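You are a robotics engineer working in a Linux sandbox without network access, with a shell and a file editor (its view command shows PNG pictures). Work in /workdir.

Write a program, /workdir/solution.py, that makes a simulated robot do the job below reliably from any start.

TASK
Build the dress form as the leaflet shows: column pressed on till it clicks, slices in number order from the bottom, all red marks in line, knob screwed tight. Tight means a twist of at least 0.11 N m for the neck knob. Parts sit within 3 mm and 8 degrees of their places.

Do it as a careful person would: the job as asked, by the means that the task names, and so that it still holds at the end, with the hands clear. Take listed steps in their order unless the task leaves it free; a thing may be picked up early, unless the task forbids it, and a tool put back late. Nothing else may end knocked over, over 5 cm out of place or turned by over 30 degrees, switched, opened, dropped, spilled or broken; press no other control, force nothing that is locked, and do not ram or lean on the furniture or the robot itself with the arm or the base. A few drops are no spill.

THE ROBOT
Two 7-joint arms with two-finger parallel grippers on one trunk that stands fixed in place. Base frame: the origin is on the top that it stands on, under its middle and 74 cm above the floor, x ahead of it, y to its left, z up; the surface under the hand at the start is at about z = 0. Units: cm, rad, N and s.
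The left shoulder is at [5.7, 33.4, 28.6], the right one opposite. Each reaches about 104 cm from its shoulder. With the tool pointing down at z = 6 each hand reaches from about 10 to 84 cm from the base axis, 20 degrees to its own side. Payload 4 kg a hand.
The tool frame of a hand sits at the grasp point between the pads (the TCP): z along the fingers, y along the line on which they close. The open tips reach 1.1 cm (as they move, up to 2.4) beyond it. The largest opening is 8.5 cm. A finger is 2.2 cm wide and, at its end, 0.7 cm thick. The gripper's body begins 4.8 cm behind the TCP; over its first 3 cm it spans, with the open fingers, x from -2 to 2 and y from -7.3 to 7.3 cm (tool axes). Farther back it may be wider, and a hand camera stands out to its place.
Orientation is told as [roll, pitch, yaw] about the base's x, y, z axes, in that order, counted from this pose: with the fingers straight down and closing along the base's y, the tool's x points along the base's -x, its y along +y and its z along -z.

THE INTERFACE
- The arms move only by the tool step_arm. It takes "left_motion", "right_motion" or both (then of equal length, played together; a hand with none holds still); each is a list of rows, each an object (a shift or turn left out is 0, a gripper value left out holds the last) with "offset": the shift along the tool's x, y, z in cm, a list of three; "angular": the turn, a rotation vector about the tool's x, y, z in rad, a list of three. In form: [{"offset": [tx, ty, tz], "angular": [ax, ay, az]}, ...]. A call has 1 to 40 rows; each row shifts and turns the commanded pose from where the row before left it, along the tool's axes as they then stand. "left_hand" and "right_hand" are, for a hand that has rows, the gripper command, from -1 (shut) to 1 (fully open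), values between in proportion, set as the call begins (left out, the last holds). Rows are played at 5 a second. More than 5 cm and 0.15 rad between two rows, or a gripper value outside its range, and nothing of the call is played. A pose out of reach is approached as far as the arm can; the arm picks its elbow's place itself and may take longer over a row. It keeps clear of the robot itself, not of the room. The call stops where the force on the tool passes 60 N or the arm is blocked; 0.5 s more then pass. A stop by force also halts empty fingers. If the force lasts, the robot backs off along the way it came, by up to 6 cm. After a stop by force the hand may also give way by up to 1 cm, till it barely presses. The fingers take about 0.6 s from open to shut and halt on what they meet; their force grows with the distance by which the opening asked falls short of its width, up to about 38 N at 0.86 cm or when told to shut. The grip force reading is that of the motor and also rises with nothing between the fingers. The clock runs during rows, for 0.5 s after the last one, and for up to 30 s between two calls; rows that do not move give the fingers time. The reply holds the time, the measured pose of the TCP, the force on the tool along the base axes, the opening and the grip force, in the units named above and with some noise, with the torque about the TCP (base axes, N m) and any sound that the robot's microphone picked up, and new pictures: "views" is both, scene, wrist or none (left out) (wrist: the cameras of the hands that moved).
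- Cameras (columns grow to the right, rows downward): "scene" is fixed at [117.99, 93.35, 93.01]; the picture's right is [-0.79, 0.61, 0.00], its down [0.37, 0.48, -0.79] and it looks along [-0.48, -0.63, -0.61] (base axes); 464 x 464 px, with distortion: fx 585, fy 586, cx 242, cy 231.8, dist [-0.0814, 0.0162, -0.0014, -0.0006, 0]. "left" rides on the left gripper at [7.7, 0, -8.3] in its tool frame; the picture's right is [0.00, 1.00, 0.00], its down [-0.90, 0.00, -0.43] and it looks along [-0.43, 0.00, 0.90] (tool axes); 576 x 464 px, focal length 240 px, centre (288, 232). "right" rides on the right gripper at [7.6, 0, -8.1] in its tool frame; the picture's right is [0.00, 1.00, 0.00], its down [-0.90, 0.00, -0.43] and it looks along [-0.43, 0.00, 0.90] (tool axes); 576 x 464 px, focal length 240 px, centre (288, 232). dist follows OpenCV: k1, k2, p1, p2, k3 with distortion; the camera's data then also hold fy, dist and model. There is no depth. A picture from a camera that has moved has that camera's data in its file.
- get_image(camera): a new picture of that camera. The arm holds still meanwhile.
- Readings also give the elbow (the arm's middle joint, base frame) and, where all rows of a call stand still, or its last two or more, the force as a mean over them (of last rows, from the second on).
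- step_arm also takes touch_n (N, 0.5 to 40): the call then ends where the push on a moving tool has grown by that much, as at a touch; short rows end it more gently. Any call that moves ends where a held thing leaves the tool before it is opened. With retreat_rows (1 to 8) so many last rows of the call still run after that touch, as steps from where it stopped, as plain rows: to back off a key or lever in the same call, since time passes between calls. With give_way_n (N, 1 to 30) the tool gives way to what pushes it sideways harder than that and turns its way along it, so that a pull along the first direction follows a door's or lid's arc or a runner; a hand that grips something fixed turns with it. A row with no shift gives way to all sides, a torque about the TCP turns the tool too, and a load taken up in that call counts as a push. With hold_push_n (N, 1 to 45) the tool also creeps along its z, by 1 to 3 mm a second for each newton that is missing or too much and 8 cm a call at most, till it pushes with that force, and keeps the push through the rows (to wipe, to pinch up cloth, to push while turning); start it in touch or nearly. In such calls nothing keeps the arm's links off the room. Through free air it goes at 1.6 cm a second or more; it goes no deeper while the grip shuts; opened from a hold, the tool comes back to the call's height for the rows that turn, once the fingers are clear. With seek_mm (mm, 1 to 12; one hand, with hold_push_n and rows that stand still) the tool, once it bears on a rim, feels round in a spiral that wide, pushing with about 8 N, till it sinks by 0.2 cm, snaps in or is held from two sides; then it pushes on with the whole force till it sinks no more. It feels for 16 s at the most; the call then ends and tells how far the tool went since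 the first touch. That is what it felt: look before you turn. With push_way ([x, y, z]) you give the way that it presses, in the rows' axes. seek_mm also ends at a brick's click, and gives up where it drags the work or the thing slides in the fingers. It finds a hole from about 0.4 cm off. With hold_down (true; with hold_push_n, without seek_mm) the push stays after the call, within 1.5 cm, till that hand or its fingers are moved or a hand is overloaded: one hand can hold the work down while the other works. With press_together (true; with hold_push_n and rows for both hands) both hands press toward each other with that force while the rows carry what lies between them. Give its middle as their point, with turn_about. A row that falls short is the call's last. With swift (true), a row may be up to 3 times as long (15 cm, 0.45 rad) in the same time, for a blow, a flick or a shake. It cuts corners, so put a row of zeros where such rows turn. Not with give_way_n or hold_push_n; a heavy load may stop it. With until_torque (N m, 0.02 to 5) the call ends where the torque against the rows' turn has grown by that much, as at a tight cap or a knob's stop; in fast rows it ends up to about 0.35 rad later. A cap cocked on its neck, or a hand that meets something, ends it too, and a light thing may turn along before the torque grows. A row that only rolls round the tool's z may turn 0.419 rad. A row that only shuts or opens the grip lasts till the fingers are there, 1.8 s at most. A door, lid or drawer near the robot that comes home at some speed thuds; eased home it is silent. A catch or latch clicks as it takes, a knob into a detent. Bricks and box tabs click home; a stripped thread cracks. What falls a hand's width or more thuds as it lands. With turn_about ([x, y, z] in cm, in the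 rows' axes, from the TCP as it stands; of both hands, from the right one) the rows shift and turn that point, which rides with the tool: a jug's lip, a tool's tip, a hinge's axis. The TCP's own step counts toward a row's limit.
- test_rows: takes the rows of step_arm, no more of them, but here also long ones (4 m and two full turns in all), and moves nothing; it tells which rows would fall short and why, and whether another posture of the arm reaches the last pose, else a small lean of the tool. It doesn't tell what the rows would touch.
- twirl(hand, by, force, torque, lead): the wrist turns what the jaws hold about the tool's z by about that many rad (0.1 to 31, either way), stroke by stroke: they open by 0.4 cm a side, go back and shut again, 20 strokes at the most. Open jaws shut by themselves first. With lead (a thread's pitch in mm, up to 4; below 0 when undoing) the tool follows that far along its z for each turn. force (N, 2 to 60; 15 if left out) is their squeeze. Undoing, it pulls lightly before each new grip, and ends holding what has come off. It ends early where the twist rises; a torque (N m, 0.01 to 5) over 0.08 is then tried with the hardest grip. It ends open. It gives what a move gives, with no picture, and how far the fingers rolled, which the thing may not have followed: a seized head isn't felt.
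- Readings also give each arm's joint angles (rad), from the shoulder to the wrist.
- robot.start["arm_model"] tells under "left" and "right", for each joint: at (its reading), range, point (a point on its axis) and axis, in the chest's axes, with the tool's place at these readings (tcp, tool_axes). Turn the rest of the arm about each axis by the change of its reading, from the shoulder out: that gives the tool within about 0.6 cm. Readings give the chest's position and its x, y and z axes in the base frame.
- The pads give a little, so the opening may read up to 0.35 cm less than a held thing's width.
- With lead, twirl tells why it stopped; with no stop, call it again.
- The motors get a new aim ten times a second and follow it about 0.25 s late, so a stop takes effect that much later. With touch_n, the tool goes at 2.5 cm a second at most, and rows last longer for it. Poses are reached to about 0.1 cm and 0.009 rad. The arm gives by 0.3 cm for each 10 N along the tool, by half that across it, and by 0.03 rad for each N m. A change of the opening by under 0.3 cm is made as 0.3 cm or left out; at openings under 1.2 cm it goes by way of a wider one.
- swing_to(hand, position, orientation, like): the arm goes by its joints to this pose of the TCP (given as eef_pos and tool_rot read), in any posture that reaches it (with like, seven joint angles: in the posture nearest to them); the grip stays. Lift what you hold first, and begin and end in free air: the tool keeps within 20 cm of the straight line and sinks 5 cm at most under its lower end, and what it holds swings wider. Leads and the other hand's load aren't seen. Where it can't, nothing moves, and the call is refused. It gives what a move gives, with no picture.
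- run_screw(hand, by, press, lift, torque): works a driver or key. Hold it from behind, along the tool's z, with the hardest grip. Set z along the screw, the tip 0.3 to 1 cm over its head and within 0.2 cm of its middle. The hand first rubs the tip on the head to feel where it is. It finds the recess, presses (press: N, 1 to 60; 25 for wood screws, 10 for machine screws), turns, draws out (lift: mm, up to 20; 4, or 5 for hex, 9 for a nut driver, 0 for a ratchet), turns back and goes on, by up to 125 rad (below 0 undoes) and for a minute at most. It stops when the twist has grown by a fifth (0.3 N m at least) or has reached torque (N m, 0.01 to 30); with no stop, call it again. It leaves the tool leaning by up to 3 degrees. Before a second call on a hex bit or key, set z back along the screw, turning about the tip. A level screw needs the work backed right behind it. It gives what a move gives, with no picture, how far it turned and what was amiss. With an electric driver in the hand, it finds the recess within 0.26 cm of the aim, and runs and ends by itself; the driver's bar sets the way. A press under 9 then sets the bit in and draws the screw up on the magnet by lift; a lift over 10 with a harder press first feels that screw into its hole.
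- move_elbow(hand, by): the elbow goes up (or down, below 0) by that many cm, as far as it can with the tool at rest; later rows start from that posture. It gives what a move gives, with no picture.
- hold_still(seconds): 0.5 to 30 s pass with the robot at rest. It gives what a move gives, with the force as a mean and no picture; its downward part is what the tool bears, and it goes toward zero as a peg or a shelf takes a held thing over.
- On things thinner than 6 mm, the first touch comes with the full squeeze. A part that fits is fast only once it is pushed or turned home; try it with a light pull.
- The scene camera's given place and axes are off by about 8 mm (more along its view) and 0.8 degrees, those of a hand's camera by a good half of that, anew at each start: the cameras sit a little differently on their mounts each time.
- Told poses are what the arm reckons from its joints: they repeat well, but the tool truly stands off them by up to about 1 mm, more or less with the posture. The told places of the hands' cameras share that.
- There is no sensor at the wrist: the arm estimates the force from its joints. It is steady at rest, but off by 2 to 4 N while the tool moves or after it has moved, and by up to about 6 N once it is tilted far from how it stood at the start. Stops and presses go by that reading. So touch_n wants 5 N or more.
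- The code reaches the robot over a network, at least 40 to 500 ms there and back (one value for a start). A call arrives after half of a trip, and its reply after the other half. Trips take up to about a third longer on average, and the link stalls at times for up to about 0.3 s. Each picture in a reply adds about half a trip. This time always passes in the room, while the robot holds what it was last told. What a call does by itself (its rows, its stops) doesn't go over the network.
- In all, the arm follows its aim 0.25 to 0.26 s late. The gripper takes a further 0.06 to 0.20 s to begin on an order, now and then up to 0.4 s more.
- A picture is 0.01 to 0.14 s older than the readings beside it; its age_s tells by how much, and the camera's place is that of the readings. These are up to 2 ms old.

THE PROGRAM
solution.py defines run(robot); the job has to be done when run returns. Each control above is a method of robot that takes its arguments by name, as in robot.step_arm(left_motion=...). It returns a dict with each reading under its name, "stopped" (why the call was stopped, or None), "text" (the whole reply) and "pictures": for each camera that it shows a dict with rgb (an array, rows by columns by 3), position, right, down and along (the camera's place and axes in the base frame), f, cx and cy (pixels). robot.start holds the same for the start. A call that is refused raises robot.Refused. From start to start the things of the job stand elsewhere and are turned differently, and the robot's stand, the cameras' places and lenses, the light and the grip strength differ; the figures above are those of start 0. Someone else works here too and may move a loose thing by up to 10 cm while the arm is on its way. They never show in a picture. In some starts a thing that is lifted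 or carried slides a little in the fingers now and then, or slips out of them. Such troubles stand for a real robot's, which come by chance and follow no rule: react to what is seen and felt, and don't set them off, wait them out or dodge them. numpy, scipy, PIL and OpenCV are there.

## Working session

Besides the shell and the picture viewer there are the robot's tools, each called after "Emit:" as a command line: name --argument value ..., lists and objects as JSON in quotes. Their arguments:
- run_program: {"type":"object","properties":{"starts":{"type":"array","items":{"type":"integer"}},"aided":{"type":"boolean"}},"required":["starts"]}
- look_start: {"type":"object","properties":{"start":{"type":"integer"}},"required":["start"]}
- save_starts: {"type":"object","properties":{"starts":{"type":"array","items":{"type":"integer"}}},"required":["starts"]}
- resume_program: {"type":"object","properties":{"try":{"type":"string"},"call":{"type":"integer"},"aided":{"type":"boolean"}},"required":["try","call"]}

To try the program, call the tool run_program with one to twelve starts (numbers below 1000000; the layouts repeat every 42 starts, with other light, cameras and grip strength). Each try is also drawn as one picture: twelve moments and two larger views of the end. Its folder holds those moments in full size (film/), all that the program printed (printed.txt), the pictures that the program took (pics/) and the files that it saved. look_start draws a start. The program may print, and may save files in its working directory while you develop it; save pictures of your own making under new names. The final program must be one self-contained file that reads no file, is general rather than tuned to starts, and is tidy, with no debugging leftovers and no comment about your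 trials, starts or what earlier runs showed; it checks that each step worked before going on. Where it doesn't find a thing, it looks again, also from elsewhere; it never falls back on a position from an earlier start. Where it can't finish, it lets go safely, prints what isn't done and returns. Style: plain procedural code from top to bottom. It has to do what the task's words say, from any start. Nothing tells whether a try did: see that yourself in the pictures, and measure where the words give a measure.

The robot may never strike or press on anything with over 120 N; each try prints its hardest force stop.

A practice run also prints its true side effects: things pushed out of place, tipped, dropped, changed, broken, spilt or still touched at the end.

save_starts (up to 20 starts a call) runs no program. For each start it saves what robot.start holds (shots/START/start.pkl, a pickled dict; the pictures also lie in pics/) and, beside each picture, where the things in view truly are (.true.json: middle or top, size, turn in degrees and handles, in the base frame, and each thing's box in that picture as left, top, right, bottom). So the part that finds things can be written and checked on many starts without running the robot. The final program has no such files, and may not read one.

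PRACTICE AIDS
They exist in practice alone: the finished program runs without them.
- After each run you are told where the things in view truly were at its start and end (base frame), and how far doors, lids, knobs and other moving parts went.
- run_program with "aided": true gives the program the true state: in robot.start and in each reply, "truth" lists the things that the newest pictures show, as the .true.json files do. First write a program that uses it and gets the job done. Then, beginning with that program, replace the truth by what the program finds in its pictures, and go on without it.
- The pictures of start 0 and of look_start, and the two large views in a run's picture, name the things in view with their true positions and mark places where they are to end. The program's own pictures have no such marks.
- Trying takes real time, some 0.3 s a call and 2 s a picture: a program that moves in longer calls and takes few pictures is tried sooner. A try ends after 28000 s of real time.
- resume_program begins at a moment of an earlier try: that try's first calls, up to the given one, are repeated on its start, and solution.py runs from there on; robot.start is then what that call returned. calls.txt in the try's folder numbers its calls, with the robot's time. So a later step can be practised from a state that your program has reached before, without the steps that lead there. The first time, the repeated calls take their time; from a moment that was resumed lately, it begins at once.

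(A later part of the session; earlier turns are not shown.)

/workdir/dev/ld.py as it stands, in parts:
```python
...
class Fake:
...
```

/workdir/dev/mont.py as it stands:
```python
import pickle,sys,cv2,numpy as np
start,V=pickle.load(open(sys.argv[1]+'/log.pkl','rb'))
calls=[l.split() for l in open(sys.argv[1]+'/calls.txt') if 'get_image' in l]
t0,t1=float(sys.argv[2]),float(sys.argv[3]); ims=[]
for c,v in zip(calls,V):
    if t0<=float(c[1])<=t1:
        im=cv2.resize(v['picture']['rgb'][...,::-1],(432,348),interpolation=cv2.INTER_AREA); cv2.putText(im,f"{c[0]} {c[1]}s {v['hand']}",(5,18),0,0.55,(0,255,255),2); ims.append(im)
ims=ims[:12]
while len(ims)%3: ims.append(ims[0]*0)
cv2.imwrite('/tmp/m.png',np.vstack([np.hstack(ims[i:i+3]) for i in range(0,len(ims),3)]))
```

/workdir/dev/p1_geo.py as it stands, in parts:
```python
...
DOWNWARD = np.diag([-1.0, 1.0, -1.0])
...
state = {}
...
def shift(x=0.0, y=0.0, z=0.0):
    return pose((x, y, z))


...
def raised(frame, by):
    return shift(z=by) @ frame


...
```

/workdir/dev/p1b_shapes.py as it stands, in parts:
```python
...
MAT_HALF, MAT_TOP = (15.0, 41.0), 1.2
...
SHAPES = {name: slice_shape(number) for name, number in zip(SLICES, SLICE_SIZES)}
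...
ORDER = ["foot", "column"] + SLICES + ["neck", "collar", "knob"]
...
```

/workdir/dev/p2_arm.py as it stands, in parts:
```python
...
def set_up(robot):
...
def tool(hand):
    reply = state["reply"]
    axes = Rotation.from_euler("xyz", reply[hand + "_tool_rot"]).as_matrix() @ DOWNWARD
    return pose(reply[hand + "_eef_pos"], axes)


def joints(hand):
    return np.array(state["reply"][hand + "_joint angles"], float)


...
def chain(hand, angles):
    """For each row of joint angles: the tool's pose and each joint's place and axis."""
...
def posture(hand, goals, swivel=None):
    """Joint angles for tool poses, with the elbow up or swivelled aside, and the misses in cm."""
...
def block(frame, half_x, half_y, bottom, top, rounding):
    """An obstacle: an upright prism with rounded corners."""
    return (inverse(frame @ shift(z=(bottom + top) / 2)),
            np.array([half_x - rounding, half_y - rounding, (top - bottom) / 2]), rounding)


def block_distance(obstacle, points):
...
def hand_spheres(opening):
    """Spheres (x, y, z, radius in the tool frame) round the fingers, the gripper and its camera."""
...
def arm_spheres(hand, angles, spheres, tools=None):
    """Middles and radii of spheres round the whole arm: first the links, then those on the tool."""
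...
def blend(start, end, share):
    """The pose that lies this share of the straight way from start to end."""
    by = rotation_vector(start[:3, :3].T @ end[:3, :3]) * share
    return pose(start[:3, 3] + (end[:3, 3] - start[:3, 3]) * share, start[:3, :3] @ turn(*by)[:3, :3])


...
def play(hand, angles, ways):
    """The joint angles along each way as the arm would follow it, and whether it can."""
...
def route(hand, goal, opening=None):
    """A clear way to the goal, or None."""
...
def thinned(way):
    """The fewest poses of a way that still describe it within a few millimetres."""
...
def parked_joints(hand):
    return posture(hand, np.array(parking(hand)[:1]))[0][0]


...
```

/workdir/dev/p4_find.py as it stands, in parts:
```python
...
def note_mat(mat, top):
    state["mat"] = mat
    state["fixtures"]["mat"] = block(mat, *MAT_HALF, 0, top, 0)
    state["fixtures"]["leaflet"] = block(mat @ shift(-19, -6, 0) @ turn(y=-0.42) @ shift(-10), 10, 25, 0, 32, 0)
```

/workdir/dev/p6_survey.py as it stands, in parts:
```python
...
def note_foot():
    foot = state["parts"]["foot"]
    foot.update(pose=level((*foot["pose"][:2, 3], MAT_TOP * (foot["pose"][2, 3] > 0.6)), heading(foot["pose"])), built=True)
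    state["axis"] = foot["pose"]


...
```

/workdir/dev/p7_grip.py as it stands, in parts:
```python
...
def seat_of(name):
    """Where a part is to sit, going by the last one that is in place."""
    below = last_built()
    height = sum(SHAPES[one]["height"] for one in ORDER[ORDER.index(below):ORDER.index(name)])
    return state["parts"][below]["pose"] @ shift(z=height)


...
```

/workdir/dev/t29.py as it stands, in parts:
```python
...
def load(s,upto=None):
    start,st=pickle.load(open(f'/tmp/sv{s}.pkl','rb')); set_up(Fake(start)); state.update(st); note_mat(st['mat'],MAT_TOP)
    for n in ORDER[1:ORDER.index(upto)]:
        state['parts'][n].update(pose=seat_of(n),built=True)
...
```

View /tmp/m.png

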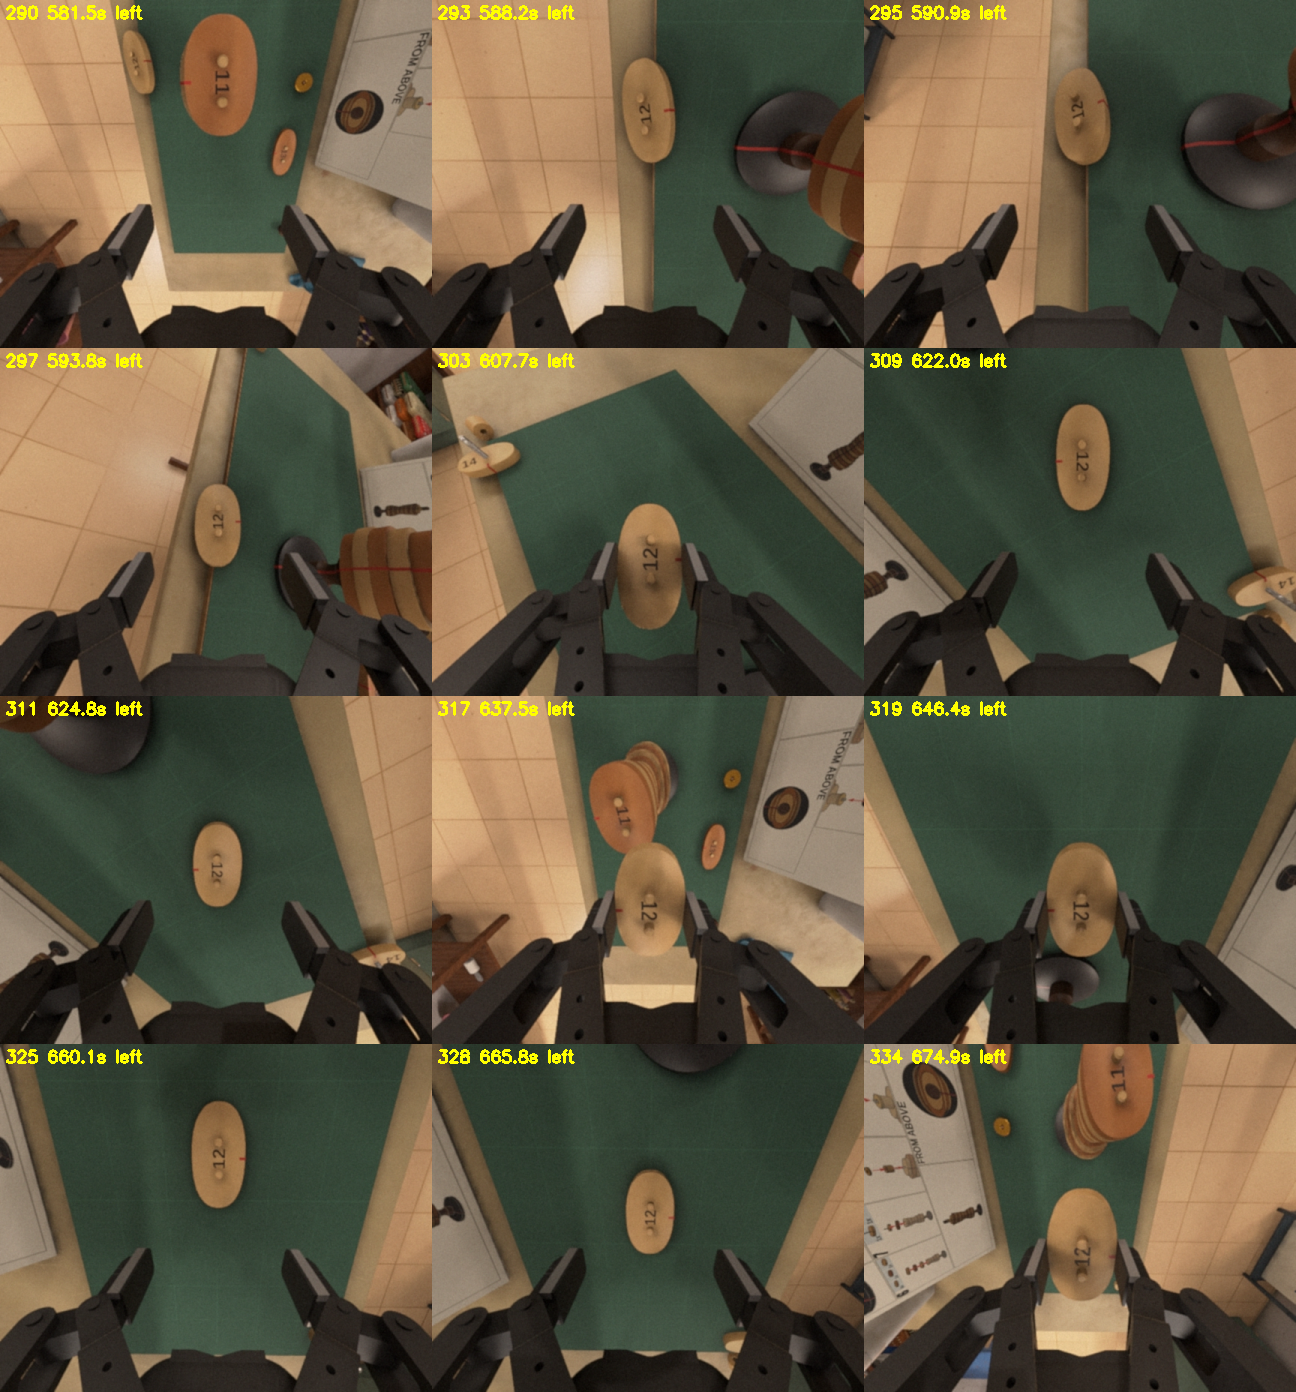

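```bash
cd /workdir/dev; cat > t37.py <<'EOF'
exec(open('/workdir/dev/ld.py').read())
start,st=pickle.load(open('/tmp/sv16.pkl','rb')); set_up(Fake(start)); state.update(st); note_mat(st['mat'],MAT_TOP); note_foot()
s0,V=pickle.load(open('../runs/014_start16/log.pkl','rb'))
calls=[l.split() for l in open('../runs/014_start16/calls.txt') if 'get_image' in l]
T={int(c[0]):v['tool'] for c,v in zip(calls,V) if v['hand']}
for n in ORDER[1:13]:
    p=state['parts'][n]; p['pose']=seat_of(n); p['built']=True
state['parts']['slice 12']['pose']=None
def setq(hand,q):
    F=chain(hand,q[None])[0][0]; r=dict(state['reply']); r[hand+'_joint angles']=q; r[hand+'_eef_pos']=F[:3,3]; r[hand+'_tool_rot']=Rotation.from_matrix(F[:3,:3]@DOWNWARD).as_euler('xyz'); state['reply']=r
setq('right',parked_joints('right'))
h='left'; setq(h,posture(h,T[290][None])[0][0])
stack=[n for n in ORDER if state['parts'][n]['built']]
def gaps(track,op):
    sp=hand_spheres(op); m,r=arm_spheres(h,track,sp)
    g=np.min([block_distance(block(state['parts'][n]['pose'],*b),m)-r for n in stack for b in SHAPES[n]['blocks']],axis=0)
    return g.min(1),g.argmin(1)
def go(goal,op,lab,straight=False):
    if straight: way=np.array([blend(tool(h),goal,s) for s in np.linspace(0,1,8)])
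    else: way=route(h,goal,op)
    if way is None: print(lab,'none'); setq(h,posture(h,goal[None])[0][0]); return
    tr,good=play(h,joints(h),way[None]); g,k=gaps(tr[0],op)
    print(lab,'min %.2f at %d/%d sphere %d'%(g.min(),g.argmin(),len(g),k[g.argmin()]),'q',tr[0,-1].round(2)); print('    ',g.round(1)); print('    ',[w[:3,3].round(1).tolist() for w in thinned(way)])
    setq(h,tr[0,-1])
go(T[293],8.5,'293');go(T[295],8.5,'295');go(T[297],8.5,'297')
go(T[297]@shift(z=6),5.2,'in',1); go(raised(tool(h),7),4.56,'lift',1)
go(T[303],4.56,'303'); go(raised(tool(h),-5),4.56,'down',1); go(tool(h)@shift(z=-5),5.8,'off',1)
go(T[309],8.5,'309');go(T[311],8.5,'311');go(T[311]@shift(z=6),5.2,'in',1); go(raised(tool(h),7),4.56,'lift',1); go(T[317],4.56,'317')
print(len(hand_spheres(3)), hand_spheres(3)[:14])
EOF
OMP_NUM_THREADS=1 python3 t37.py; sed -n 295,318p ../runs/014_start16/calls.txt | tr '\n' ';'
```

```text
293 min 2.51 at 33/35 sphere 46 q [ 0.29  0.91 -0.03  1.13 -0.12  1.06  1.33]
     [6.8 6.8 6.8 6.8 6.8 6.8 6.6 6.4 6.2 6.1 5.9 5.8 5.8 5.7 5.7 5.7 5.7 5.7 5.7 5.7 5.8 5.9 6.  6.1 6.3 6.5 6.8 7.  7.3 7.7 5.5 4.  2.6 2.5 2.8]
     [[64.4, 10.5, 27.1], [64.4, 10.5, 9.4]]
295 min 2.79 at 2/35 sphere 44 q [-0.21  1.08 -0.43  1.32 -0.43  0.83  1.87]
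     [2.8 2.8 2.8 2.8 2.8 2.8 3.  3.2 3.2 3.3 3.3 3.3 3.3 3.4 3.5 3.5 3.5 3.6 3.7 3.8 3.9 4.  4.1 4.2 4.4 4.5 4.5 4.4 4.4 4.4 4.4 4.4 4.4 4.4 4.4]
     [[64.4, 13.1, 4.1]]
297 min 4.43 at 4/35 sphere 58 q [-0.08  1.28 -0.33  0.76 -0.49  1.4   1.32]
     [4.4 4.4 4.4 4.4 4.4 4.4 4.5 4.6 4.7 4.8 4.9 5.  5.  5.  5.1 5.1 5.2 5.3 5.3 5.5 5.6 5.7 5.9 6.  6.2 6.4 6.5 6.7 6.9 7.  7.  7.  7.  7.  7. ]
     [[66.8, 9.5, 7.6]]
in min 5.32 at 7/8 sphere 49 q [-0.03  1.31 -0.34  0.84 -0.51  1.27  1.34]
     [7.8 7.4 7.  6.5 6.2 5.9 5.5 5.3]
     [[65.4, 5.2, 3.6]]
lift min 5.53 at 0/8 sphere 49 q [-0.03  1.2  -0.35  0.84 -0.51  1.34  1.27]
     [5.5 5.8 6.1 6.2 6.  5.8 5.7 5.7]
     [[65.4, 5.2, 10.6]]
303 min 1.12 at 32/35 sphere 44 q [ 0.14  1.14 -0.51  1.09 -0.37  1.11  1.89]
     [5.7 5.9 5.8 6.1 6.8 7.2 6.8 6.4 6.1 5.7 5.4 5.1 4.8 4.5 4.3 4.1 3.9 3.8 3.7 3.7 3.7 3.8 3.9 4.1 4.3 4.6 4.9 5.1 5.1 5.2 3.2 1.6 1.1 1.4 1.4]
     [[65.4, 5.2, 21.6], [53.7, -8.1, 21.6], [53.7, -8.1, 8.9]]
down min 0.67 at 7/8 sphere 44 q [ 0.14  1.22 -0.5   1.09 -0.36  1.05  1.94]
     [1.4 1.2 1.2 1.2 1.  0.9 0.7 0.7]
     [[53.7, -8.1, 3.9]]
off min -0.93 at 6/8 sphere 44 q [ 0.1   1.18 -0.5   1.05 -0.35  1.15  1.93]
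     [ 0.7  0.3  0.  -0.4 -0.6 -0.8 -0.9 -0.9]
     [[55.5, -5.0, 7.4]]
309 min -0.87 at 4/35 sphere 44 q [ 1.12  1.09  0.68  0.87 -0.46  1.36 -1.69]
     [-0.9 -0.9 -0.9 -0.9 -0.9 -0.9 -0.   1.   1.2  1.3  1.3  1.1  1.1  1.5  2.2  3.   4.1  5.   5.2  5.2  5.4  5.8  6.4  7.3  8.2  8.6  9.   9.7  9.6  9.6  9.6  9.6  9.6  9.6  9.6]
     [[54.3, -7.0, 7.8], [53.1, -9.0, 8.2], [51.9, -11.0, 8.7], [50.7, -13.0, 9.1], [49.7, -14.6, 9.5]]
311 min 4.37 at 29/35 sphere 13 q [ 0.98  1.    0.61  1.04 -0.53  1.25 -1.47]
     [9.6 9.6 9.6 9.6 9.6 9.6 9.3 9.1 8.8 8.5 8.3 8.  7.8 7.5 7.3 7.1 6.8 6.6 6.4 6.2 5.9 5.7 5.5 5.4 5.2 5.  4.8 4.7 4.5 4.4 4.4 4.4 4.4 4.4 4.4]
     [[53.1, -9.0, 9.6]]
in min 3.13 at 6/8 sphere 21 q [ 0.98  1.08  0.58  1.09 -0.56  1.13 -1.44]
     [4.4 4.2 3.8 3.4 3.2 3.1 3.1 3.1]
     [[53.0, -9.0, 3.6]]
lift min 3.13 at 1/8 sphere 21 q [ 0.98  0.99  0.61  1.03 -0.53  1.27 -1.47]
     [3.1 3.1 3.1 3.3 3.6 4.1 4.3 4.3]
     [[53.0, -9.0, 10.6]]
317 min 2.19 at 24/35 sphere 39 q [ 0.46  0.45  0.14  1.36 -0.06  1.33  1.26]
     [4.3 4.3 4.3 4.3 4.3 4.3 3.5 2.9 2.6 2.5 2.7 3.1 3.6 4.2 4.9 5.5 5.7 5.6 5.4 4.9 4.3 3.8 3.1 2.5 2.2 2.5 3.2 4.1 5.1 6.3 6.3 6.3 6.3 6.3 6.3]
     [[44.2, -3.5, 14.9], [41.4, -0.6, 17.1], [40.3, 2.3, 19.3], [41.1, 5.4, 21.5], [44.6, 9.6, 24.4], [51.6, 15.0, 28.0]]
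50 [[  0.    0.   -8.    3. ]
 [  7.9   0.   -9.9   2.6]
 [  5.    0.  -11.5   1.5]
 [ -4.3   0.  -10.3   2.8]
 [  0.    0.  -13.    4.7]
 [  0.    0.  -17.    4.7]
 [  0.    0.  -21.    4.7]
 [  0.    0.  -25.    4.7]
 [  0.    0.  -29.    4.7]
 [  5.5  -3.  -15.4   2.9]
 [  5.5   0.  -15.4   2.9]
 [  5.5   3.  -15.4   2.9]
 [  0.   -2.2  -8.3   2.6]
 [  0.   -5.6  -8.2   2.2]]
295 590.9 s get_image;296 593.5 s step_arm;297 593.8 s get_image;298 595.2 s step_arm;299 597.2 s step_arm;300 598.8 s step_arm;301 600.4 s step_arm;302 607.4 s step_arm;303 607.7 s get_image;304 609.1 s step_arm;305 611.5 s step_arm;306 613.7 s step_arm;307 615.3 s step_arm;308 621.7 s step_arm;309 622.0 s get_image;310 624.5 s step_arm;311 624.8 s get_image;312 626.2 s step_arm;313 628.2 s step_arm;314 630.0 s step_arm;315 631.7 s step_arm;316 637.2 s step_arm;317 637.5 s get_image;318 646.1 s step_arm;
```

```bash
cd /workdir/runs; grep -n "" 014_start2/printed.txt | awk -F'[: ]+' '$2>1040 || $3>1040' | head -0; grep -n -A16 "bracing plan left" 014_start2/printed.txt | head -60 | cut -c1-330; echo; grep -h "leant\|stopped \|failed\|no glide\|REFUSED\|NOT PLACED\|seek\|missed\|make room\|heard" 014_start*/printed.txt | grep -v "twirl\|snap" | cut -c1-250
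```

```text
142: 756.9 bracing plan left 1.32 [ 1.   -1.57 -1.6 ] 2.29
143- 756.9 bracing plan right 0.32 [ 0.   -1.48 -0.8 ] 2.57
144- 760.5 pick knob right [20.86 36.01 1.22 yaw -67.4 tilt 0.2] 0.01 0.92 slant 0.15 open 2.0 cost 8.48
145- 766.0    shut 2.45 2.48 24.0 [ 0.07 -0.66 -1.6 ] [-0.1, -0.6, -0.1]
146- 785.1    in hand [-0.73 -1.22  1.02] [  3.48 -11.38  -4.52] 0.91
147- 789.3 put down [55.02 -7.02 1.20 yaw -60.0 tilt 0.0] True [ 0.22 -0.57 -0.69] [0.1, -0.2, 1.6]
148- 797.4 confirm knob knob 0.74 [55.06 -7.00 1.21 yaw -60.7 tilt 0.2]
149: 797.4 bracing plan left 1.32 [ 1.   -1.57 -1.6 ] 2.29
150- 797.4 bracing plan right 0.32 [ 0.   -1.48 -0.8 ] 2.57
151- 801.7 pick knob right [55.04 -7.04 1.22 yaw -61.9 tilt 0.2] 0.04 0.86 slant 0.0 open 2.0 cost 0.25
152- 807.3    shut 2.48 2.48 23.9 [-0.52 -0.24 -0.37] [-0.3, -0.8, 0.7]
153- 822.5 brace left [-0.25  1.22 -0.79  1.11 -0.62  1.8  -1.11] (np.float64(0.06939249436346084), np.float64(0.001101053397419446))
154- 827.2    shut 6.56 6.56 23.5 [-0.35  0.05 -0.21] [2.2, 0.8, 1.6]
155- 833.4    in hand [-0.94  0.02 -0.28] [-6.74  7.   15.77] 0.86
156- 833.4    stack collar [45.55 6.13 26.10 yaw -6.0 tilt 0.1] [-2.63  0.56 -0.01] 0.69 off axis [-0.69  0.66]
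157- 836.6    steer [0.65 1.53 0.  ] [-0.35 -0.03 -1.64]
158- 838.6    down [0.25 0.17 7.06] True [-0.6, 0.7, 0.8]
159- 842.4    stopped right hand out of reach, approached as far as the arm can: row 14 (row 14: joint 6, 7 at its end (1 is at the shoulder); short by 0.0 cm and 0.122 rad) / stops so far: 1, the hardest at 60 N / stopped in row 15 (right hand): the force on the tool passed its limit at 60 N (the readings are from after
160- 842.4    first turn 4.54 [ 1.3   1.03  1.67  1.02 -1.12  2.02 -3.06] [-23.45   2.07  -2.84] [0.2, 2.4, 2.8] right hand out of reach, approached as far as the arm can: row 14 (row 14: joint 6, 7 at its end (1 is at the shoulder); short by 0.0 cm and 0.122 rad) / stops so far: 1, the hardest at 60 N / stopped
161- 845.5    pull [ 0.5 -0.1  1.3] [-1.0, 2.4, -5.5] 4.0 stops so far: 1, the hardest at 60 N
162- 923.5    twirl [ 0.73 -3.06] [-7.66  6.6  -1.5 ] 3.81 6.6 stops so far: 1, the hardest at 60 N / fingers rolled: 15.359 / strokes: 6
163- 999.5    twirl [ 0.49 -2.81] [-8.46  6.9  -0.6 ] 3.72 6.6 stops so far: 1, the hardest at 60 N / fingers rolled: 15.359 / strokes: 6
164-1041.4    twirl [ 0.04 -1.07] [-7.86  6.2   0.  ] 3.64 6.6 stops so far: 1, the hardest at 60 N / fingers rolled: 5.288 / strokes: 4 / stopped: the twist at the wrist rose to the torque asked for
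165-1045.2    knob [45.44 6.07 27.61 yaw -6.1 tilt 0.5] [-1.08 -0.63 12.1 ] 0.52
--
168:1093.9 bracing plan left 1.32 [ 1.   -1.57 -1.6 ] 2.29
169-1093.9 bracing plan right 0.32 [ 0.   -1.48 -0.8 ] 2.57
170-1098.0 pick knob left [45.11 6.43 26.49 yaw -9.4 tilt 3.9] 0.06 0.76 slant 0.0 open 2.0 cost 0.26
171-1103.5    shut 2.4 2.48 23.3 [-0.73  0.18 -0.5 ] [0.3, -1.1, 2.4]
172-1122.8 brace right [ 0.09  1.11 -0.39  1.   -0.94  1.81 -1.05] (np.float64(0.09859927839246416), np.float64(0.003926805205076122))
173-1127.9    shut 0.68 3.23 22.9 [-0.15 -0.43 -0.62] [0.3, -1.4, 0.7]
174-1129.6    close_on failed [ 0.05 -0.43  8.18] stops so far: 1, the hardest at 60 N
175-1153.8    in hand [-0.46 -0.86  0.62] [ 4.29  7.71 -9.51] 0.9
176-1156.8 put down [55.02 -7.02 1.20 yaw 0.0 tilt 0.0] True [ 0.43 -3.04 31.17] [-0.1, -1.4, 3.9]
177-1159.9    in hand [-2.5   0.26 -2.57] [-0.21 19.42 -6.8 ] 0.84
178-1162.7 put down [55.02 -7.02 1.20 yaw 30.0 tilt 0.0] True [2.000e-02 1.230e+00 3.311e+01] [1.4, -1.4, 1.8]
179-1166.8    in hand [ 0.69 -0.19 -0.49] [-0.34 14.85 -6.69] 0.87
180-1169.6 put down [55.02 -7.02 1.20 yaw -30.0 tilt 0.0] True [-0.18  1.14 33.43] [-0.9, 1.1, 4.2]
181-1173.0    in hand [ 1.36 -0.36 -1.58] [-1.42  6.61 13.93] 0.7
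182-1175.8 put down [55.02 -7.02 1.20 yaw -60.0 tilt 0.0] True [ 0.46  0.52 35.27] [-1.1, 1.5, 4.2]
183-1183.7    in hand [ 0.07  1.22 -1.58] [ -2.75 -14.88  16.25] 0.81
184-1186.6 put down [55.02 -7.02 1.20 yaw 90.0 tilt 0.0] True [ 1.45 -1.54 36.63] [-0.3, 0.9, 3.3]
--
188:1204.5 bracing plan left 1.32 [ 1.   -1.57 -1.6 ] 2.29
189-1204.5 bracing plan right 0.83 [ 2.    1.57 -0.8 ] 1.95
190-1210.9 pick knob left [54.71 -8.35 2.55 yaw -87.2 tilt 91.2] 0.35 -0.46 slant 0.75 open 2.0 cost 9.87
191-1218.9 confirm knob None 0.0 
192-1227.1 looked again 3 []
193-1232.9 confirm knob knob 0.68 [50.02 1.76 2.41 yaw 27.2 tilt 89.6]
194:1232.9 bracing plan left 1.32 [ 1.   -1.57 -1.6 ] 2.29
195-1232.9 bracing plan right 0.83 [ 2.    1.57 -0.8 ] 1.95
196-1254.2 pick knob right [49.86 1.66 2.39 yaw 27.8 tilt 89.5] 0.18 -0.22 slant 0.75 open 2.0 cost 10.52
197-1261.6 confirm knob knob 0.68 [49.81 1.68 2.37 yaw -103.6 tilt 89.5]
198:1261.6 bracing plan left 1.32 [ 1.   -1.57 -1.6 ] 2.29
199-1261.6 bracing plan right 0.83 [ 2.    1.57 -0.8 ] 1.95
200-1267.2 pick knob right [49.79 1.75 2.38 yaw -105.4 tilt 89.4] 0.07 0.59 slant 0.75 open 2.0 cost 10.04
201-1272.5    shut 2.6 2.48 23.9 [-0.73 -0.01  2.24] [-1.1, -0.8, 2.5]
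202-1292.0    in hand [-2.03 -0.69  0.25] [ 9.25  1.41 13.53] 0.71
203-1295.9 put down [55.02 -7.02 1.20 yaw 0.0 tilt 0.0] False [-1.13 -0.18  1.21] [-0.7, 1.1, 2.5]
204-1317.8 confirm knob None 0.0 

 213.8    NOT PLACED [48.66 9.95 3.16 yaw 154.9 tilt 12.6] [-8.9  -1.9   3.61] 0.74
 544.3 no glide right [ 0.93  1.04  0.32  0.9  -0.73  1.27 -1.06] [ 47. -54.  34.]
 917.8 no glide right [ 1.16  0.72 -0.38  1.58  0.33  0.76 -0.09] [17.2 19.   5.8]
1015.9    left the tool right hand out of reach, approached as far as the arm can: row 15 (row 15: joint 7 at its end (1 is at the shoulder); short by 0.0 cm and 0.105 rad) / stopped in row 16 (right hand): the held thing left the tool; the commanded
1017.7    stopped 
1120.0 REFUSED swing_to it found no way there; nothing moved
 563.6    close_on failed [-0.09  0.65  6.1 ] stopped in row 6 (left hand): the force on the tool changed by as much as was asked; the commanded pose now lies on the row's line, as far along as the tool got
 864.7 no glide left [-1.02  0.96 -0.24  1.52 -0.72  1.14  2.37] [48.2 -8.2  9.1]
 876.3 no glide left [-1.02  0.62 -0.25  1.29 -0.72  1.55  1.98] [39.1 -4.4  9.1]
 115.2    close_on failed [ 1.42 -2.7   2.64] the left forearm leant on something, up to 18 N
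 224.5    NOT PLACED [51.93 7.63 3.05 yaw 88.8 tilt 10.9] [4.08 7.12 2.51] 0.68
 233.7    close_on failed [0.61 0.7  7.  ] stopped in row 6 (left hand): the force on the tool changed by as much as was asked; the commanded pose now lies on the row's line, as far along as the tool got
 826.3    heard  thud, thud, thud, thud
 337.3 no glide right [ 0.5   0.7  -0.1   1.16  0.07  1.29  1.73] [22.8 32.6  9.2]
 464.1    stopped the right tool went since the first touch: [-0.11, -0.02, -0.76] / stopped in row 10 (right hand): it sank and bears again, or is held from two sides; the commanded pose is now the measured one
 464.1    seek [-0.22  0.84 -0.07] [0.0, -0.1, 0.5] the right tool went since the first touch: [-0.11, -0.02, -0.76] / stopped in row 10 (right hand): it sank and bears again, or is held from two sides; the commanded pose is now the measured one
 715.0    heard  thud
 715.0    left the tool heard: thud / stopped in row 6 (right hand): the held thing left the tool; the commanded pose is now the measured one 0.0
 716.5    stopped 
 716.5 no glide right [ 1.03  0.37  0.08  1.73 -0.04  1.04 -1.73] [43.4  8.3 33.8]
 742.5    close_on failed [ 0.75 -0.21  9.25] 
 762.8    close_on failed [ 0.42 -0.13  9.05] 
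 785.2    heard  thud
 785.2    left the tool heard: thud / stopped in row 4 (right hand): the held thing left the tool; the commanded pose is now the measured one 0.0
 786.8    stopped 
 786.8 no glide right [ 0.72  0.45 -0.21  1.54  0.1   1.16 -1.2 ] [41.4  4.6 33.8]
 814.8    close_on failed [-0.21  0.02  8.12] 
 836.5    close_on failed [-0.1   0.07  8.77] 
 282.5    NOT PLACED [51.56 6.93 12.88 yaw 89.3 tilt 0.4] [-0.47  0.41  7.76] 0.84
 291.9    left the tool stopped in row 3 (left hand): the held thing left the tool; the commanded pose is now the measured one 0.0
 293.5    stopped 
 294.8    close_on failed [ 2.81  2.06 13.36] 
 401.5    close_on failed [-0.54  0.15  8.58] 
 842.4    stopped right hand out of reach, approached as far as the arm can: row 14 (row 14: joint 6, 7 at its end (1 is at the shoulder); short by 0.0 cm and 0.122 rad) / stops so far: 1, the hardest at 60 N / stopped in row 15 (right hand): the for
1129.6    close_on failed [ 0.05 -0.43  8.18] stops so far: 1, the hardest at 60 N
 178.6    close_on failed [ 0.7  -0.72  8.02] 
 376.8 no glide right [-0.01  1.13 -0.51  0.83  0.33  0.82  0.38] [63.5 -2.8  8.6]
 704.8    close_on failed [ 0.22 -0.74  8.44] 
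 131.5    stopped the right tool went since the first touch: [-0.1, -0.04, -1.1] / stopped in row 10 (right hand): it sank and bears again, or is held from two sides; the commanded pose is now the measured one
 131.5    seek [-0.48  0.17  0.8 ] [-0.6, -0.2, 1.3] the right tool went since the first touch: [-0.1, -0.04, -1.1] / stopped in row 10 (right hand): it sank and bears again, or is held from two sides; the commanded pose is now the measured one
 594.4    NOT PLACED [56.96 2.00 24.05 yaw 133.7 tilt 6.0] [ 2.4  -1.11 -0.45] 0.88
 231.9    left the tool stopped in row 4 (right hand): the held thing left the tool; the commanded pose is now the measured one 4.45
 233.5    stopped 
 713.2    NOT PLACED [51.64 7.15 23.87 yaw -2.0 tilt 5.6] [-0.36  1.52 -2.26] 0.83
```

```bash
cd /workdir/runs/014_start4; python3 /workdir/dev/mont.py . 690 726
```

```text
(no output)
```

View /tmp/m.png

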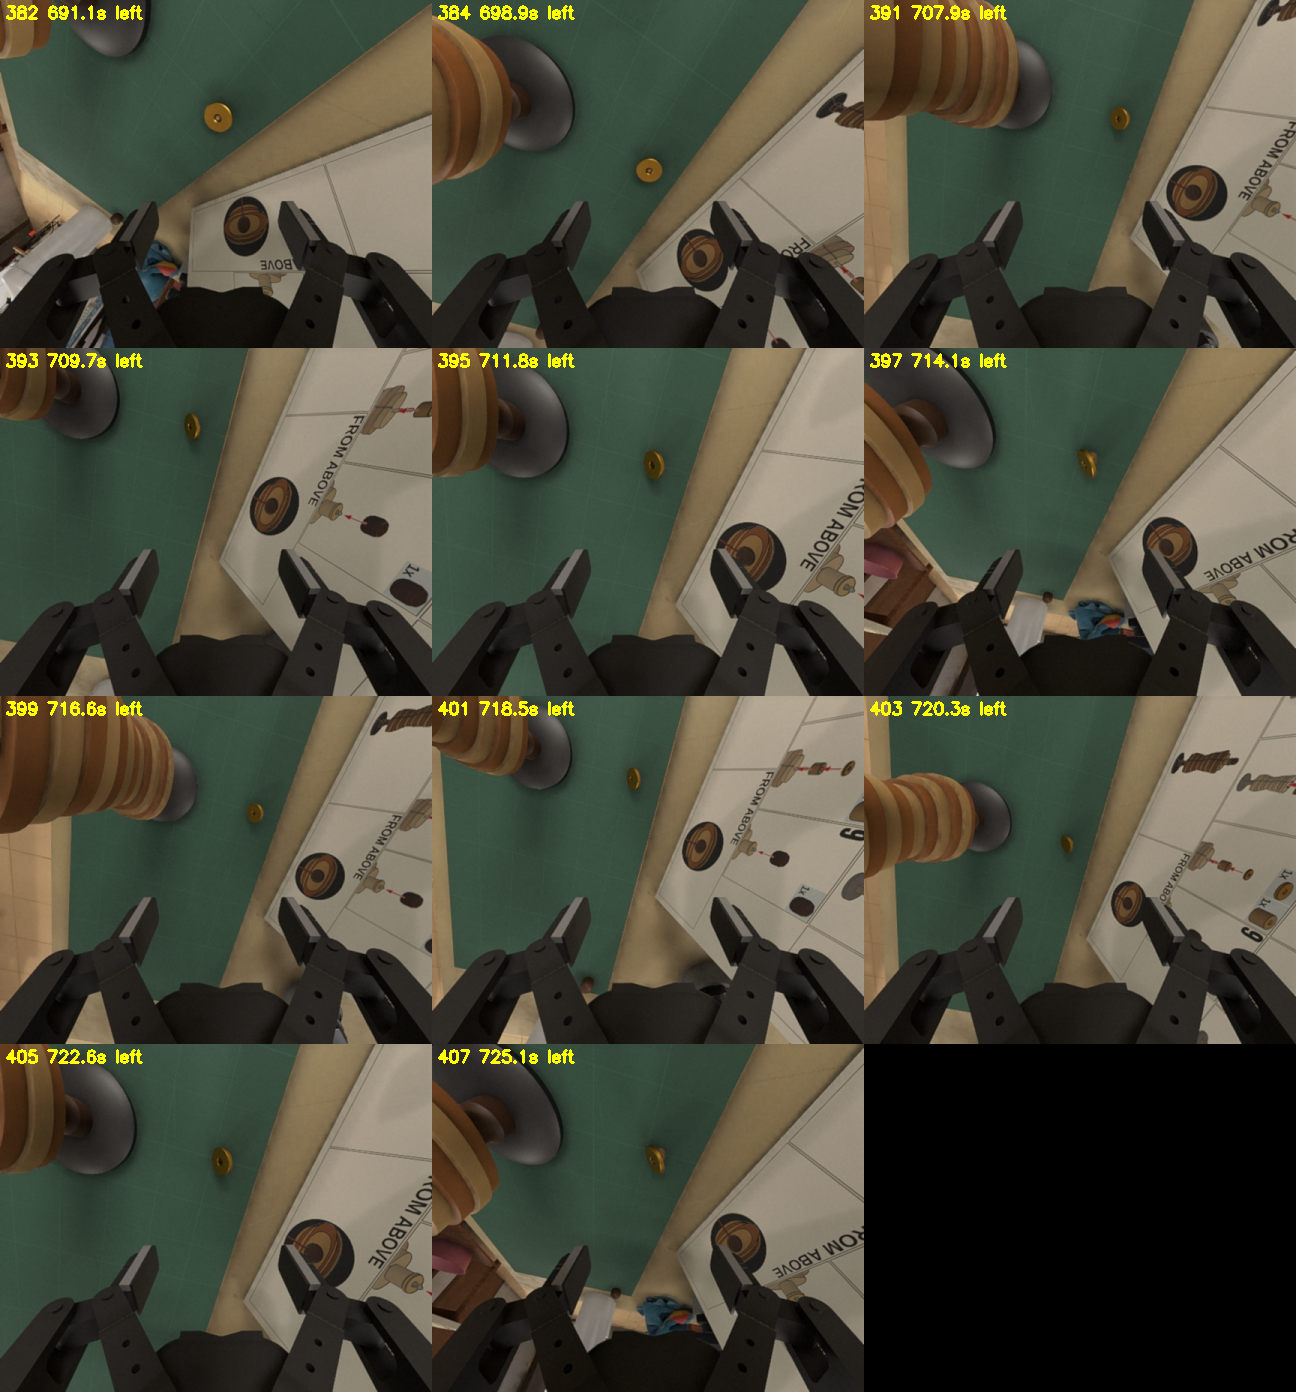

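```bash
cd /workdir/runs; for s in 13 18 19 2; do echo "== $s"; grep -B3 -A3 "close_on failed\|left the tool\|NOT PLACED" 014_start$s/printed.txt | grep -v "steer\|twirl\|bracing" | cut -c1-170 | head -70; done
```

```text
== 13
 544.1    down [-0.58 -0.87 -0.18] False [-2.5, -2.1, 1.2]
 549.6    placed [51.49 6.99 16.89 yaw 88.8 tilt 0.1] [-0.5  -1.2  -0.06] 0.97
 559.0 pick slice 10 left [40.42 -16.17 1.18 yaw -51.3 tilt 0.3] 0.04 0.91 slant 0.0 open 1.2 cost 0.75
 563.6    close_on failed [-0.09  0.65  6.1 ] stopped in row 6 (left hand): the force on the tool changed by as much as was asked; the commanded pose now lies on the row'
 573.1 looked again 2 []
 579.5 pick slice 10 left [46.66 -14.45 1.17 yaw -56.3 tilt 0.2] 0.03 0.9 slant 0.0 open 1.2 cost 0.8
 585.8    shut 5.76 5.73 34.7 [ 0.29 -0.24 -0.21] [-1.6, -2.9, -0.3]
== 18
 706.7 pick collar right [39.58 -7.14 2.18 yaw -0.6 tilt 0.4] 0.03 0.84 slant 0.0 open 2.0 cost 0.65
 711.2    shut 2.56 2.66 26.7 [-1.37 -0.53  0.71] [-1.1, -0.7, 1.8]
 715.0    heard  thud
 715.0    left the tool heard: thud / stopped in row 6 (right hand): the held thing left the tool; the commanded pose is now the measured one 0.0
 716.5    LOST collar [29.98 2.17 18.62 yaw -0.6 tilt 0.4] 
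 716.5    stopped 
 716.5 no glide right [ 1.03  0.37  0.08  1.73 -0.04  1.04 -1.73] [43.4  8.3 33.8]
--
 732.0 confirm collar collar 0.75 [30.90 -0.08 1.32 yaw -0.3 tilt 0.8]
 736.6 pick collar right [30.94 -0.08 1.32 yaw -0.8 tilt 0.6] 0.04 0.78 slant 0.0 open 2.0 cost 1.01
 741.1    shut 0.0 2.66 16.7 [ 0.35 -0.71  1.35] [-0.1, 0.4, 2.2]
 742.5    close_on failed [ 0.75 -0.21  9.25] 
 747.5 looked again 2 []
 751.8 confirm collar collar 0.77 [30.82 -0.15 1.18 yaw -32.9 tilt 0.0]
 756.7 pick collar right [30.84 -0.12 1.18 yaw -32.9 tilt 0.1] 0.03 0.8 slant 0.0 open 2.0 cost 1.31
 761.4    shut 0.0 2.66 17.5 [0.42 0.47 2.65] [0.2, -2.2, 6.1]
 762.8    close_on failed [ 0.42 -0.13  9.05] 
 767.8 looked again 2 []
 772.1 confirm collar collar 0.77 [30.90 -0.14 1.19 yaw -90.5 tilt 0.0]
 777.1 pick collar right [30.88 -0.11 1.19 yaw -90.5 tilt 0.0] 0.04 0.8 slant 0.0 open 2.0 cost 1.32
 781.6    shut 2.59 2.66 26.8 [-0.44 -0.49 -0.96] [1.2, -0.8, 3.6]
 785.2    heard  thud
 785.2    left the tool heard: thud / stopped in row 4 (right hand): the held thing left the tool; the commanded pose is now the measured one 0.0
 786.8    LOST collar [36.59 2.42 20.61 yaw -90.4 tilt 0.3] 
 786.8    stopped 
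 786.8 no glide right [ 0.72  0.45 -0.21  1.54  0.1   1.16 -1.2 ] [41.4  4.6 33.8]
--
 801.9 confirm collar collar 0.73 [33.75 1.53 1.32 yaw -0.3 tilt 0.8]
 808.7 pick collar right [33.83 1.55 1.31 yaw 1.1 tilt 0.7] 0.08 0.76 slant 0.0 open 2.0 cost 0.95
 813.4    shut 0.0 2.66 21.0 [-0.11  0.62  1.52] [-1.4, -2.6, 6.6]
 814.8    close_on failed [-0.21  0.02  8.12] 
 819.6 looked again 2 []
 824.7 confirm collar collar 0.78 [33.92 1.11 1.22 yaw -51.8 tilt 0.3]
 829.7 pick collar right [33.95 1.07 1.22 yaw -52.3 tilt 0.4] 0.05 0.79 slant 0.0 open 2.0 cost 1.12
 835.1    shut 0.0 2.66 21.8 [ 0.2  -0.13  2.27] [0.7, -1.0, 7.1]
 836.5    close_on failed [-0.1   0.07  8.77] 
 844.2 looked again 2 []
 848.3 confirm collar collar 0.76 [33.88 1.02 1.19 yaw -47.3 tilt 0.2]
 853.0 pick collar right [33.90 1.02 1.18 yaw -47.8 tilt 0.1] 0.02 0.81 slant 0.0 open 2.0 cost 1.17
== 19
 277.9    down [-0.32 -0.01 -0.03] False [1.4, 1.3, 1.1]
 282.5    far fit slice 5 0.74 0.84 (np.float64(0.7472716268299352), np.float64(0.02394084044110385))
 282.5    NOT PLACED [51.56 6.93 12.88 yaw 89.3 tilt 0.4] [-0.47  0.41  7.76] 0.84
 286.6 pick slice 5 left [51.69 6.43 13.20 yaw 91.1 tilt 11.9] 0.38 0.66 slant 0.0 open 1.2 cost 0.54
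 291.9    left the tool stopped in row 3 (left hand): the held thing left the tool; the commanded pose is now the measured one 0.0
 293.5    stopped 
 293.5    shut 0.0 4.32 30.5 [1.41 1.06 5.66] [1.6, 1.9, 0.6]
 294.8    close_on failed [ 2.81  2.06 13.36] 
 299.9 looked again 2 [('neck', 0.55)]
 304.5 confirm slice 5 slice 9 0.2 [52.03 6.51 1.18 yaw 97.0 tilt 0.1]
 311.1 looked again 3 [('slice 5', 0.0), ('neck', 0.55)]
--
 383.6 looked again 18 [('slice 5', 0.0), ('neck', 0.46)]
 394.8 pick slice 5 right [51.41 6.94 12.59 yaw 87.0 tilt 5.6] 0.24 0.45 slant 0.0 open 1.2 cost 0.59
 400.1    shut 2.64 4.32 38.4 [0.56 1.35 5.98] [0.8, 1.1, 5.7]
 401.5    close_on failed [-0.54  0.15  8.58] 
 407.5 looked again 2 [('slice 5', 0.61), ('neck', 0.46)]
 418.8 pick slice 5 right [51.71 6.81 12.32 yaw 89.7 tilt 3.5] 0.06 0.86 slant 0.0 open 1.2 cost 1.02
 423.3    shut 4.36 4.32 38.8 [0.42 0.51 0.82] [-0.5, 0.6, 1.7]
== 2
1103.5    shut 2.4 2.48 23.3 [-0.73  0.18 -0.5 ] [0.3, -1.1, 2.4]
1122.8 brace right [ 0.09  1.11 -0.39  1.   -0.94  1.81 -1.05] (np.float64(0.09859927839246416), np.float64(0.003926805205076122))
1127.9    shut 0.68 3.23 22.9 [-0.15 -0.43 -0.62] [0.3, -1.4, 0.7]
1129.6    close_on failed [ 0.05 -0.43  8.18] stops so far: 1, the hardest at 60 N
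1153.8    in hand [-0.46 -0.86  0.62] [ 4.29  7.71 -9.51] 0.9
1156.8 put down [55.02 -7.02 1.20 yaw 0.0 tilt 0.0] True [ 0.43 -3.04 31.17] [-0.1, -1.4, 3.9]
1159.9    in hand [-2.5   0.26 -2.57] [-0.21 19.42 -6.8 ] 0.84
```

```bash
cd /workdir/runs; for s in 4 5 7; do echo "== $s"; grep -B3 -A4 "close_on failed\|left the tool\|NOT PLACED" 014_start$s/printed.txt | grep -v "steer\|twirl\|bracing" | cut -c1-170 | head -40; done; grep -h -A1 "pick collar" 014*/printed.txt | grep -v "^--" | cut -c1-140
```

```text
== 4
 163.3    placed [49.11 2.54 2.83 yaw 135.4 tilt 0.1] [ 0.45 -0.13  0.29] 0.61
 171.9 pick slice 1 right [32.17 18.14 1.22 yaw -118.1 tilt 0.4] 0.04 0.95 slant 0.0 open 1.2 cost 0.51
 177.0    shut 0.0 5.08 34.3 [ 1.3  -0.62  0.62] [0.6, -1.8, 0.7]
 178.6    close_on failed [ 0.7  -0.72  8.02] 
 183.4 looked again 2 []
 188.1 pick slice 1 right [37.11 12.95 1.20 yaw -115.7 tilt 0.4] 0.05 0.95 slant 0.0 open 1.2 cost 0.56
 193.0    shut 5.08 5.08 42.2 [ 1.   -0.49  0.57] [0.7, -0.5, 1.6]
 198.5    in hand [-1.74  0.7  -0.06] [-10.71  -2.34   1.48] 0.87
--
 691.0 confirm collar collar 0.8 [39.48 -7.14 2.14 yaw -0.1 tilt 0.2]
 698.8 pick collar left [39.51 -7.16 2.15 yaw -0.6 tilt 0.3] 0.03 0.83 slant 0.0 open 2.0 cost 0.65
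 703.4    shut 0.57 2.66 40.4 [ 2.22 -2.94  8.54] [0.3, 0.9, 12.2]
 704.8    close_on failed [ 0.22 -0.74  8.44] 
 709.6 looked again 2 [('collar', 0.41)]
 714.0 confirm collar collar 0.31 [39.66 -6.46 1.96 yaw -0.0 tilt 0.3]
 720.2 looked again 3 [('collar', 0.44)]
 724.9 confirm collar collar 0.32 [39.67 -6.47 2.00 yaw -0.0 tilt 0.3]
== 5
 589.6    down [ 0.08 -0.08  0.1 ] False [-0.1, -0.3, 2.0]
 594.4    far fit neck 0.78 0.88 (np.float64(0.20781386954242453), np.float64(0.1169115175473454))
 594.4    NOT PLACED [56.96 2.00 24.05 yaw 133.7 tilt 6.0] [ 2.4  -1.11 -0.45] 0.88
 605.8 pick neck right [56.79 2.10 24.01 yaw 133.6 tilt 0.4] 0.04 0.74 slant 0.0 open 2.0 cost 0.49
 611.2    shut 2.36 2.4 32.9 [ 0.93 -0.38  0.92] [-0.9, 1.2, 1.8]
 615.4    in hand [-0.57 -0.81  0.42] [  1.99  -4.76 -10.31] 0.77
 615.4    stack slice 14 [56.76 2.16 22.88 yaw 90.1 tilt 0.2] [ 0.37  0.53 -0.19] 0.96 off axis [1.62 1.91]
== 7
 212.2    placed [51.59 7.04 7.28 yaw 89.4 tilt 0.0] [-0.12  0.54 -0.18] 0.96
 225.7 pick slice 2 right [39.28 -6.67 1.21 yaw -176.2 tilt 0.2] 0.04 0.95 slant 0.0 open 1.2 cost 0.82
 230.1    shut 5.57 5.53 23.8 [-0.34 -0.25  0.1 ] [0.4, 1.9, -1.7]
 231.9    left the tool stopped in row 4 (right hand): the held thing left the tool; the commanded pose is now the measured one 4.45
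 233.5    LOST slice 2 [39.34 -6.66 8.21 yaw -176.3 tilt 0.2] 
 233.5    stopped 
 244.1 pick slice 2 right [39.21 -6.67 1.21 yaw -176.2 tilt 1.1] 0.16 0.94 slant 0.0 open 1.2 cost 1.11
 248.7    shut 5.57 5.53 24.6 [-0.48 -0.22  0.16] [1.1, 1.0, -1.8]
--
 708.8    down [-0.11  0.11  0.28] False [-0.2, 0.2, -2.4]
 713.2    far fit neck 0.69 0.83 (np.float64(0.2608072284837783), np.float64(0.10790421166713973))
 713.2    NOT PLACED [51.64 7.15 23.87 yaw -2.0 tilt 5.6] [-0.36  1.52 -2.26] 0.83
 724.5 pick neck right [51.65 7.00 24.06 yaw 3.4 tilt 0.9] 0.04 0.74 slant 0.0 open 2.0 cost 0.32
 729.8    shut 2.37 2.4 24.4 [-0.96  0.57  0.88] [0.3, 2.1, -1.6]
 732.9    in hand [-0.48 -0.46  1.65] [-6.16 -6.26  8.  ] 0.83
 732.9    stack slice 14 [51.66 7.02 22.89 yaw 89.5 tilt 0.0] [-0.21  0.16 -0.12] 0.96 off axis [ 0.66 -0.16]
 742.5 pick collar right [37.80 7.18 2.20 yaw -0.4 tilt 0.2] 0.08 0.82 slant 0.0 open 2.0 cost 0.65
 747.3    shut 2.67 2.66 37.7 [ 0.25 -0.33  0.48] [1.5, 0.8, -2.4]
 892.4 pick collar right [35.98 -3.68 2.22 yaw -0.3 tilt 0.1] 0.07 0.82 slant 0.0 open 2.0 cost 0.66
 898.9    shut 2.65 2.66 35.4 [-0.2   0.57  0.45] [-1.0, -1.2, 0.5]
 816.5 pick collar right [37.71 7.01 2.18 yaw 0.0 tilt 0.1] 0.01 0.8 slant 0.0 open 2.0 cost 0.63
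 822.8    shut 2.57 2.66 34.8 [-0.16  0.64  0.38] [3.4, -0.2, -0.6]
 631.2 pick collar right [42.81 2.10 2.20 yaw -0.1 tilt 0.2] 0.01 0.83 slant 0.0 open 2.0 cost 0.66
 635.9    shut 2.67 2.66 22.2 [ 0.27 -0.01 -0.57] [0.5, -1.7, -0.4]
 706.7 pick collar right [39.58 -7.14 2.18 yaw -0.6 tilt 0.4] 0.03 0.84 slant 0.0 open 2.0 cost 0.65
 711.2    shut 2.56 2.66 26.7 [-1.37 -0.53  0.71] [-1.1, -0.7, 1.8]
 736.6 pick collar right [30.94 -0.08 1.32 yaw -0.8 tilt 0.6] 0.04 0.78 slant 0.0 open 2.0 cost 1.01
 741.1    shut 0.0 2.66 16.7 [ 0.35 -0.71  1.35] [-0.1, 0.4, 2.2]
 756.7 pick collar right [30.84 -0.12 1.18 yaw -32.9 tilt 0.1] 0.03 0.8 slant 0.0 open 2.0 cost 1.31
 761.4    shut 0.0 2.66 17.5 [0.42 0.47 2.65] [0.2, -2.2, 6.1]
 777.1 pick collar right [30.88 -0.11 1.19 yaw -90.5 tilt 0.0] 0.04 0.8 slant 0.0 open 2.0 cost 1.32
 781.6    shut 2.59 2.66 26.8 [-0.44 -0.49 -0.96] [1.2, -0.8, 3.6]
 808.7 pick collar right [33.83 1.55 1.31 yaw 1.1 tilt 0.7] 0.08 0.76 slant 0.0 open 2.0 cost 0.95
 813.4    shut 0.0 2.66 21.0 [-0.11  0.62  1.52] [-1.4, -2.6, 6.6]
 829.7 pick collar right [33.95 1.07 1.22 yaw -52.3 tilt 0.4] 0.05 0.79 slant 0.0 open 2.0 cost 1.12
 835.1    shut 0.0 2.66 21.8 [ 0.2  -0.13  2.27] [0.7, -1.0, 7.1]
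 853.0 pick collar right [33.90 1.02 1.18 yaw -47.8 tilt 0.1] 0.02 0.81 slant 0.0 open 2.0 cost 1.17
 857.5    shut 2.62 2.66 26.6 [ 0.03 -0.47 -0.94] [-0.5, -1.0, 1.2]
 756.9 pick collar right [37.90 7.01 2.19 yaw -0.1 tilt 0.7] 0.05 0.72 slant 0.0 open 2.0 cost 0.65
 761.6    shut 2.56 2.66 39.3 [-1.19 -1.37  0.93] [-0.2, -0.5, 1.7]
 727.8 pick collar right [35.75 -3.63 2.20 yaw 0.0 tilt 0.1] 0.02 0.8 slant 0.0 open 2.0 cost 0.67
 733.2    shut 2.64 2.66 24.0 [0.95 1.7  0.42] [-0.9, -0.2, 1.1]
 698.8 pick collar left [39.51 -7.16 2.15 yaw -0.6 tilt 0.3] 0.03 0.83 slant 0.0 open 2.0 cost 0.65
 703.4    shut 0.57 2.66 40.4 [ 2.22 -2.94  8.54] [0.3, 0.9, 12.2]
 641.2 pick collar right [42.94 2.02 2.14 yaw -0.1 tilt 0.2] 0.02 0.8 slant 0.0 open 2.0 cost 0.64
 646.5    shut 2.67 2.66 33.2 [0.48 0.26 1.09] [-1.7, -2.9, 0.3]
 759.0 pick collar right [37.91 6.99 2.24 yaw -1.8 tilt 0.4] 0.12 0.77 slant 0.0 open 2.0 cost 0.66
 763.8    shut 2.69 2.66 23.4 [-0.13 -0.28 -0.55] [1.4, 0.1, -1.0]
```

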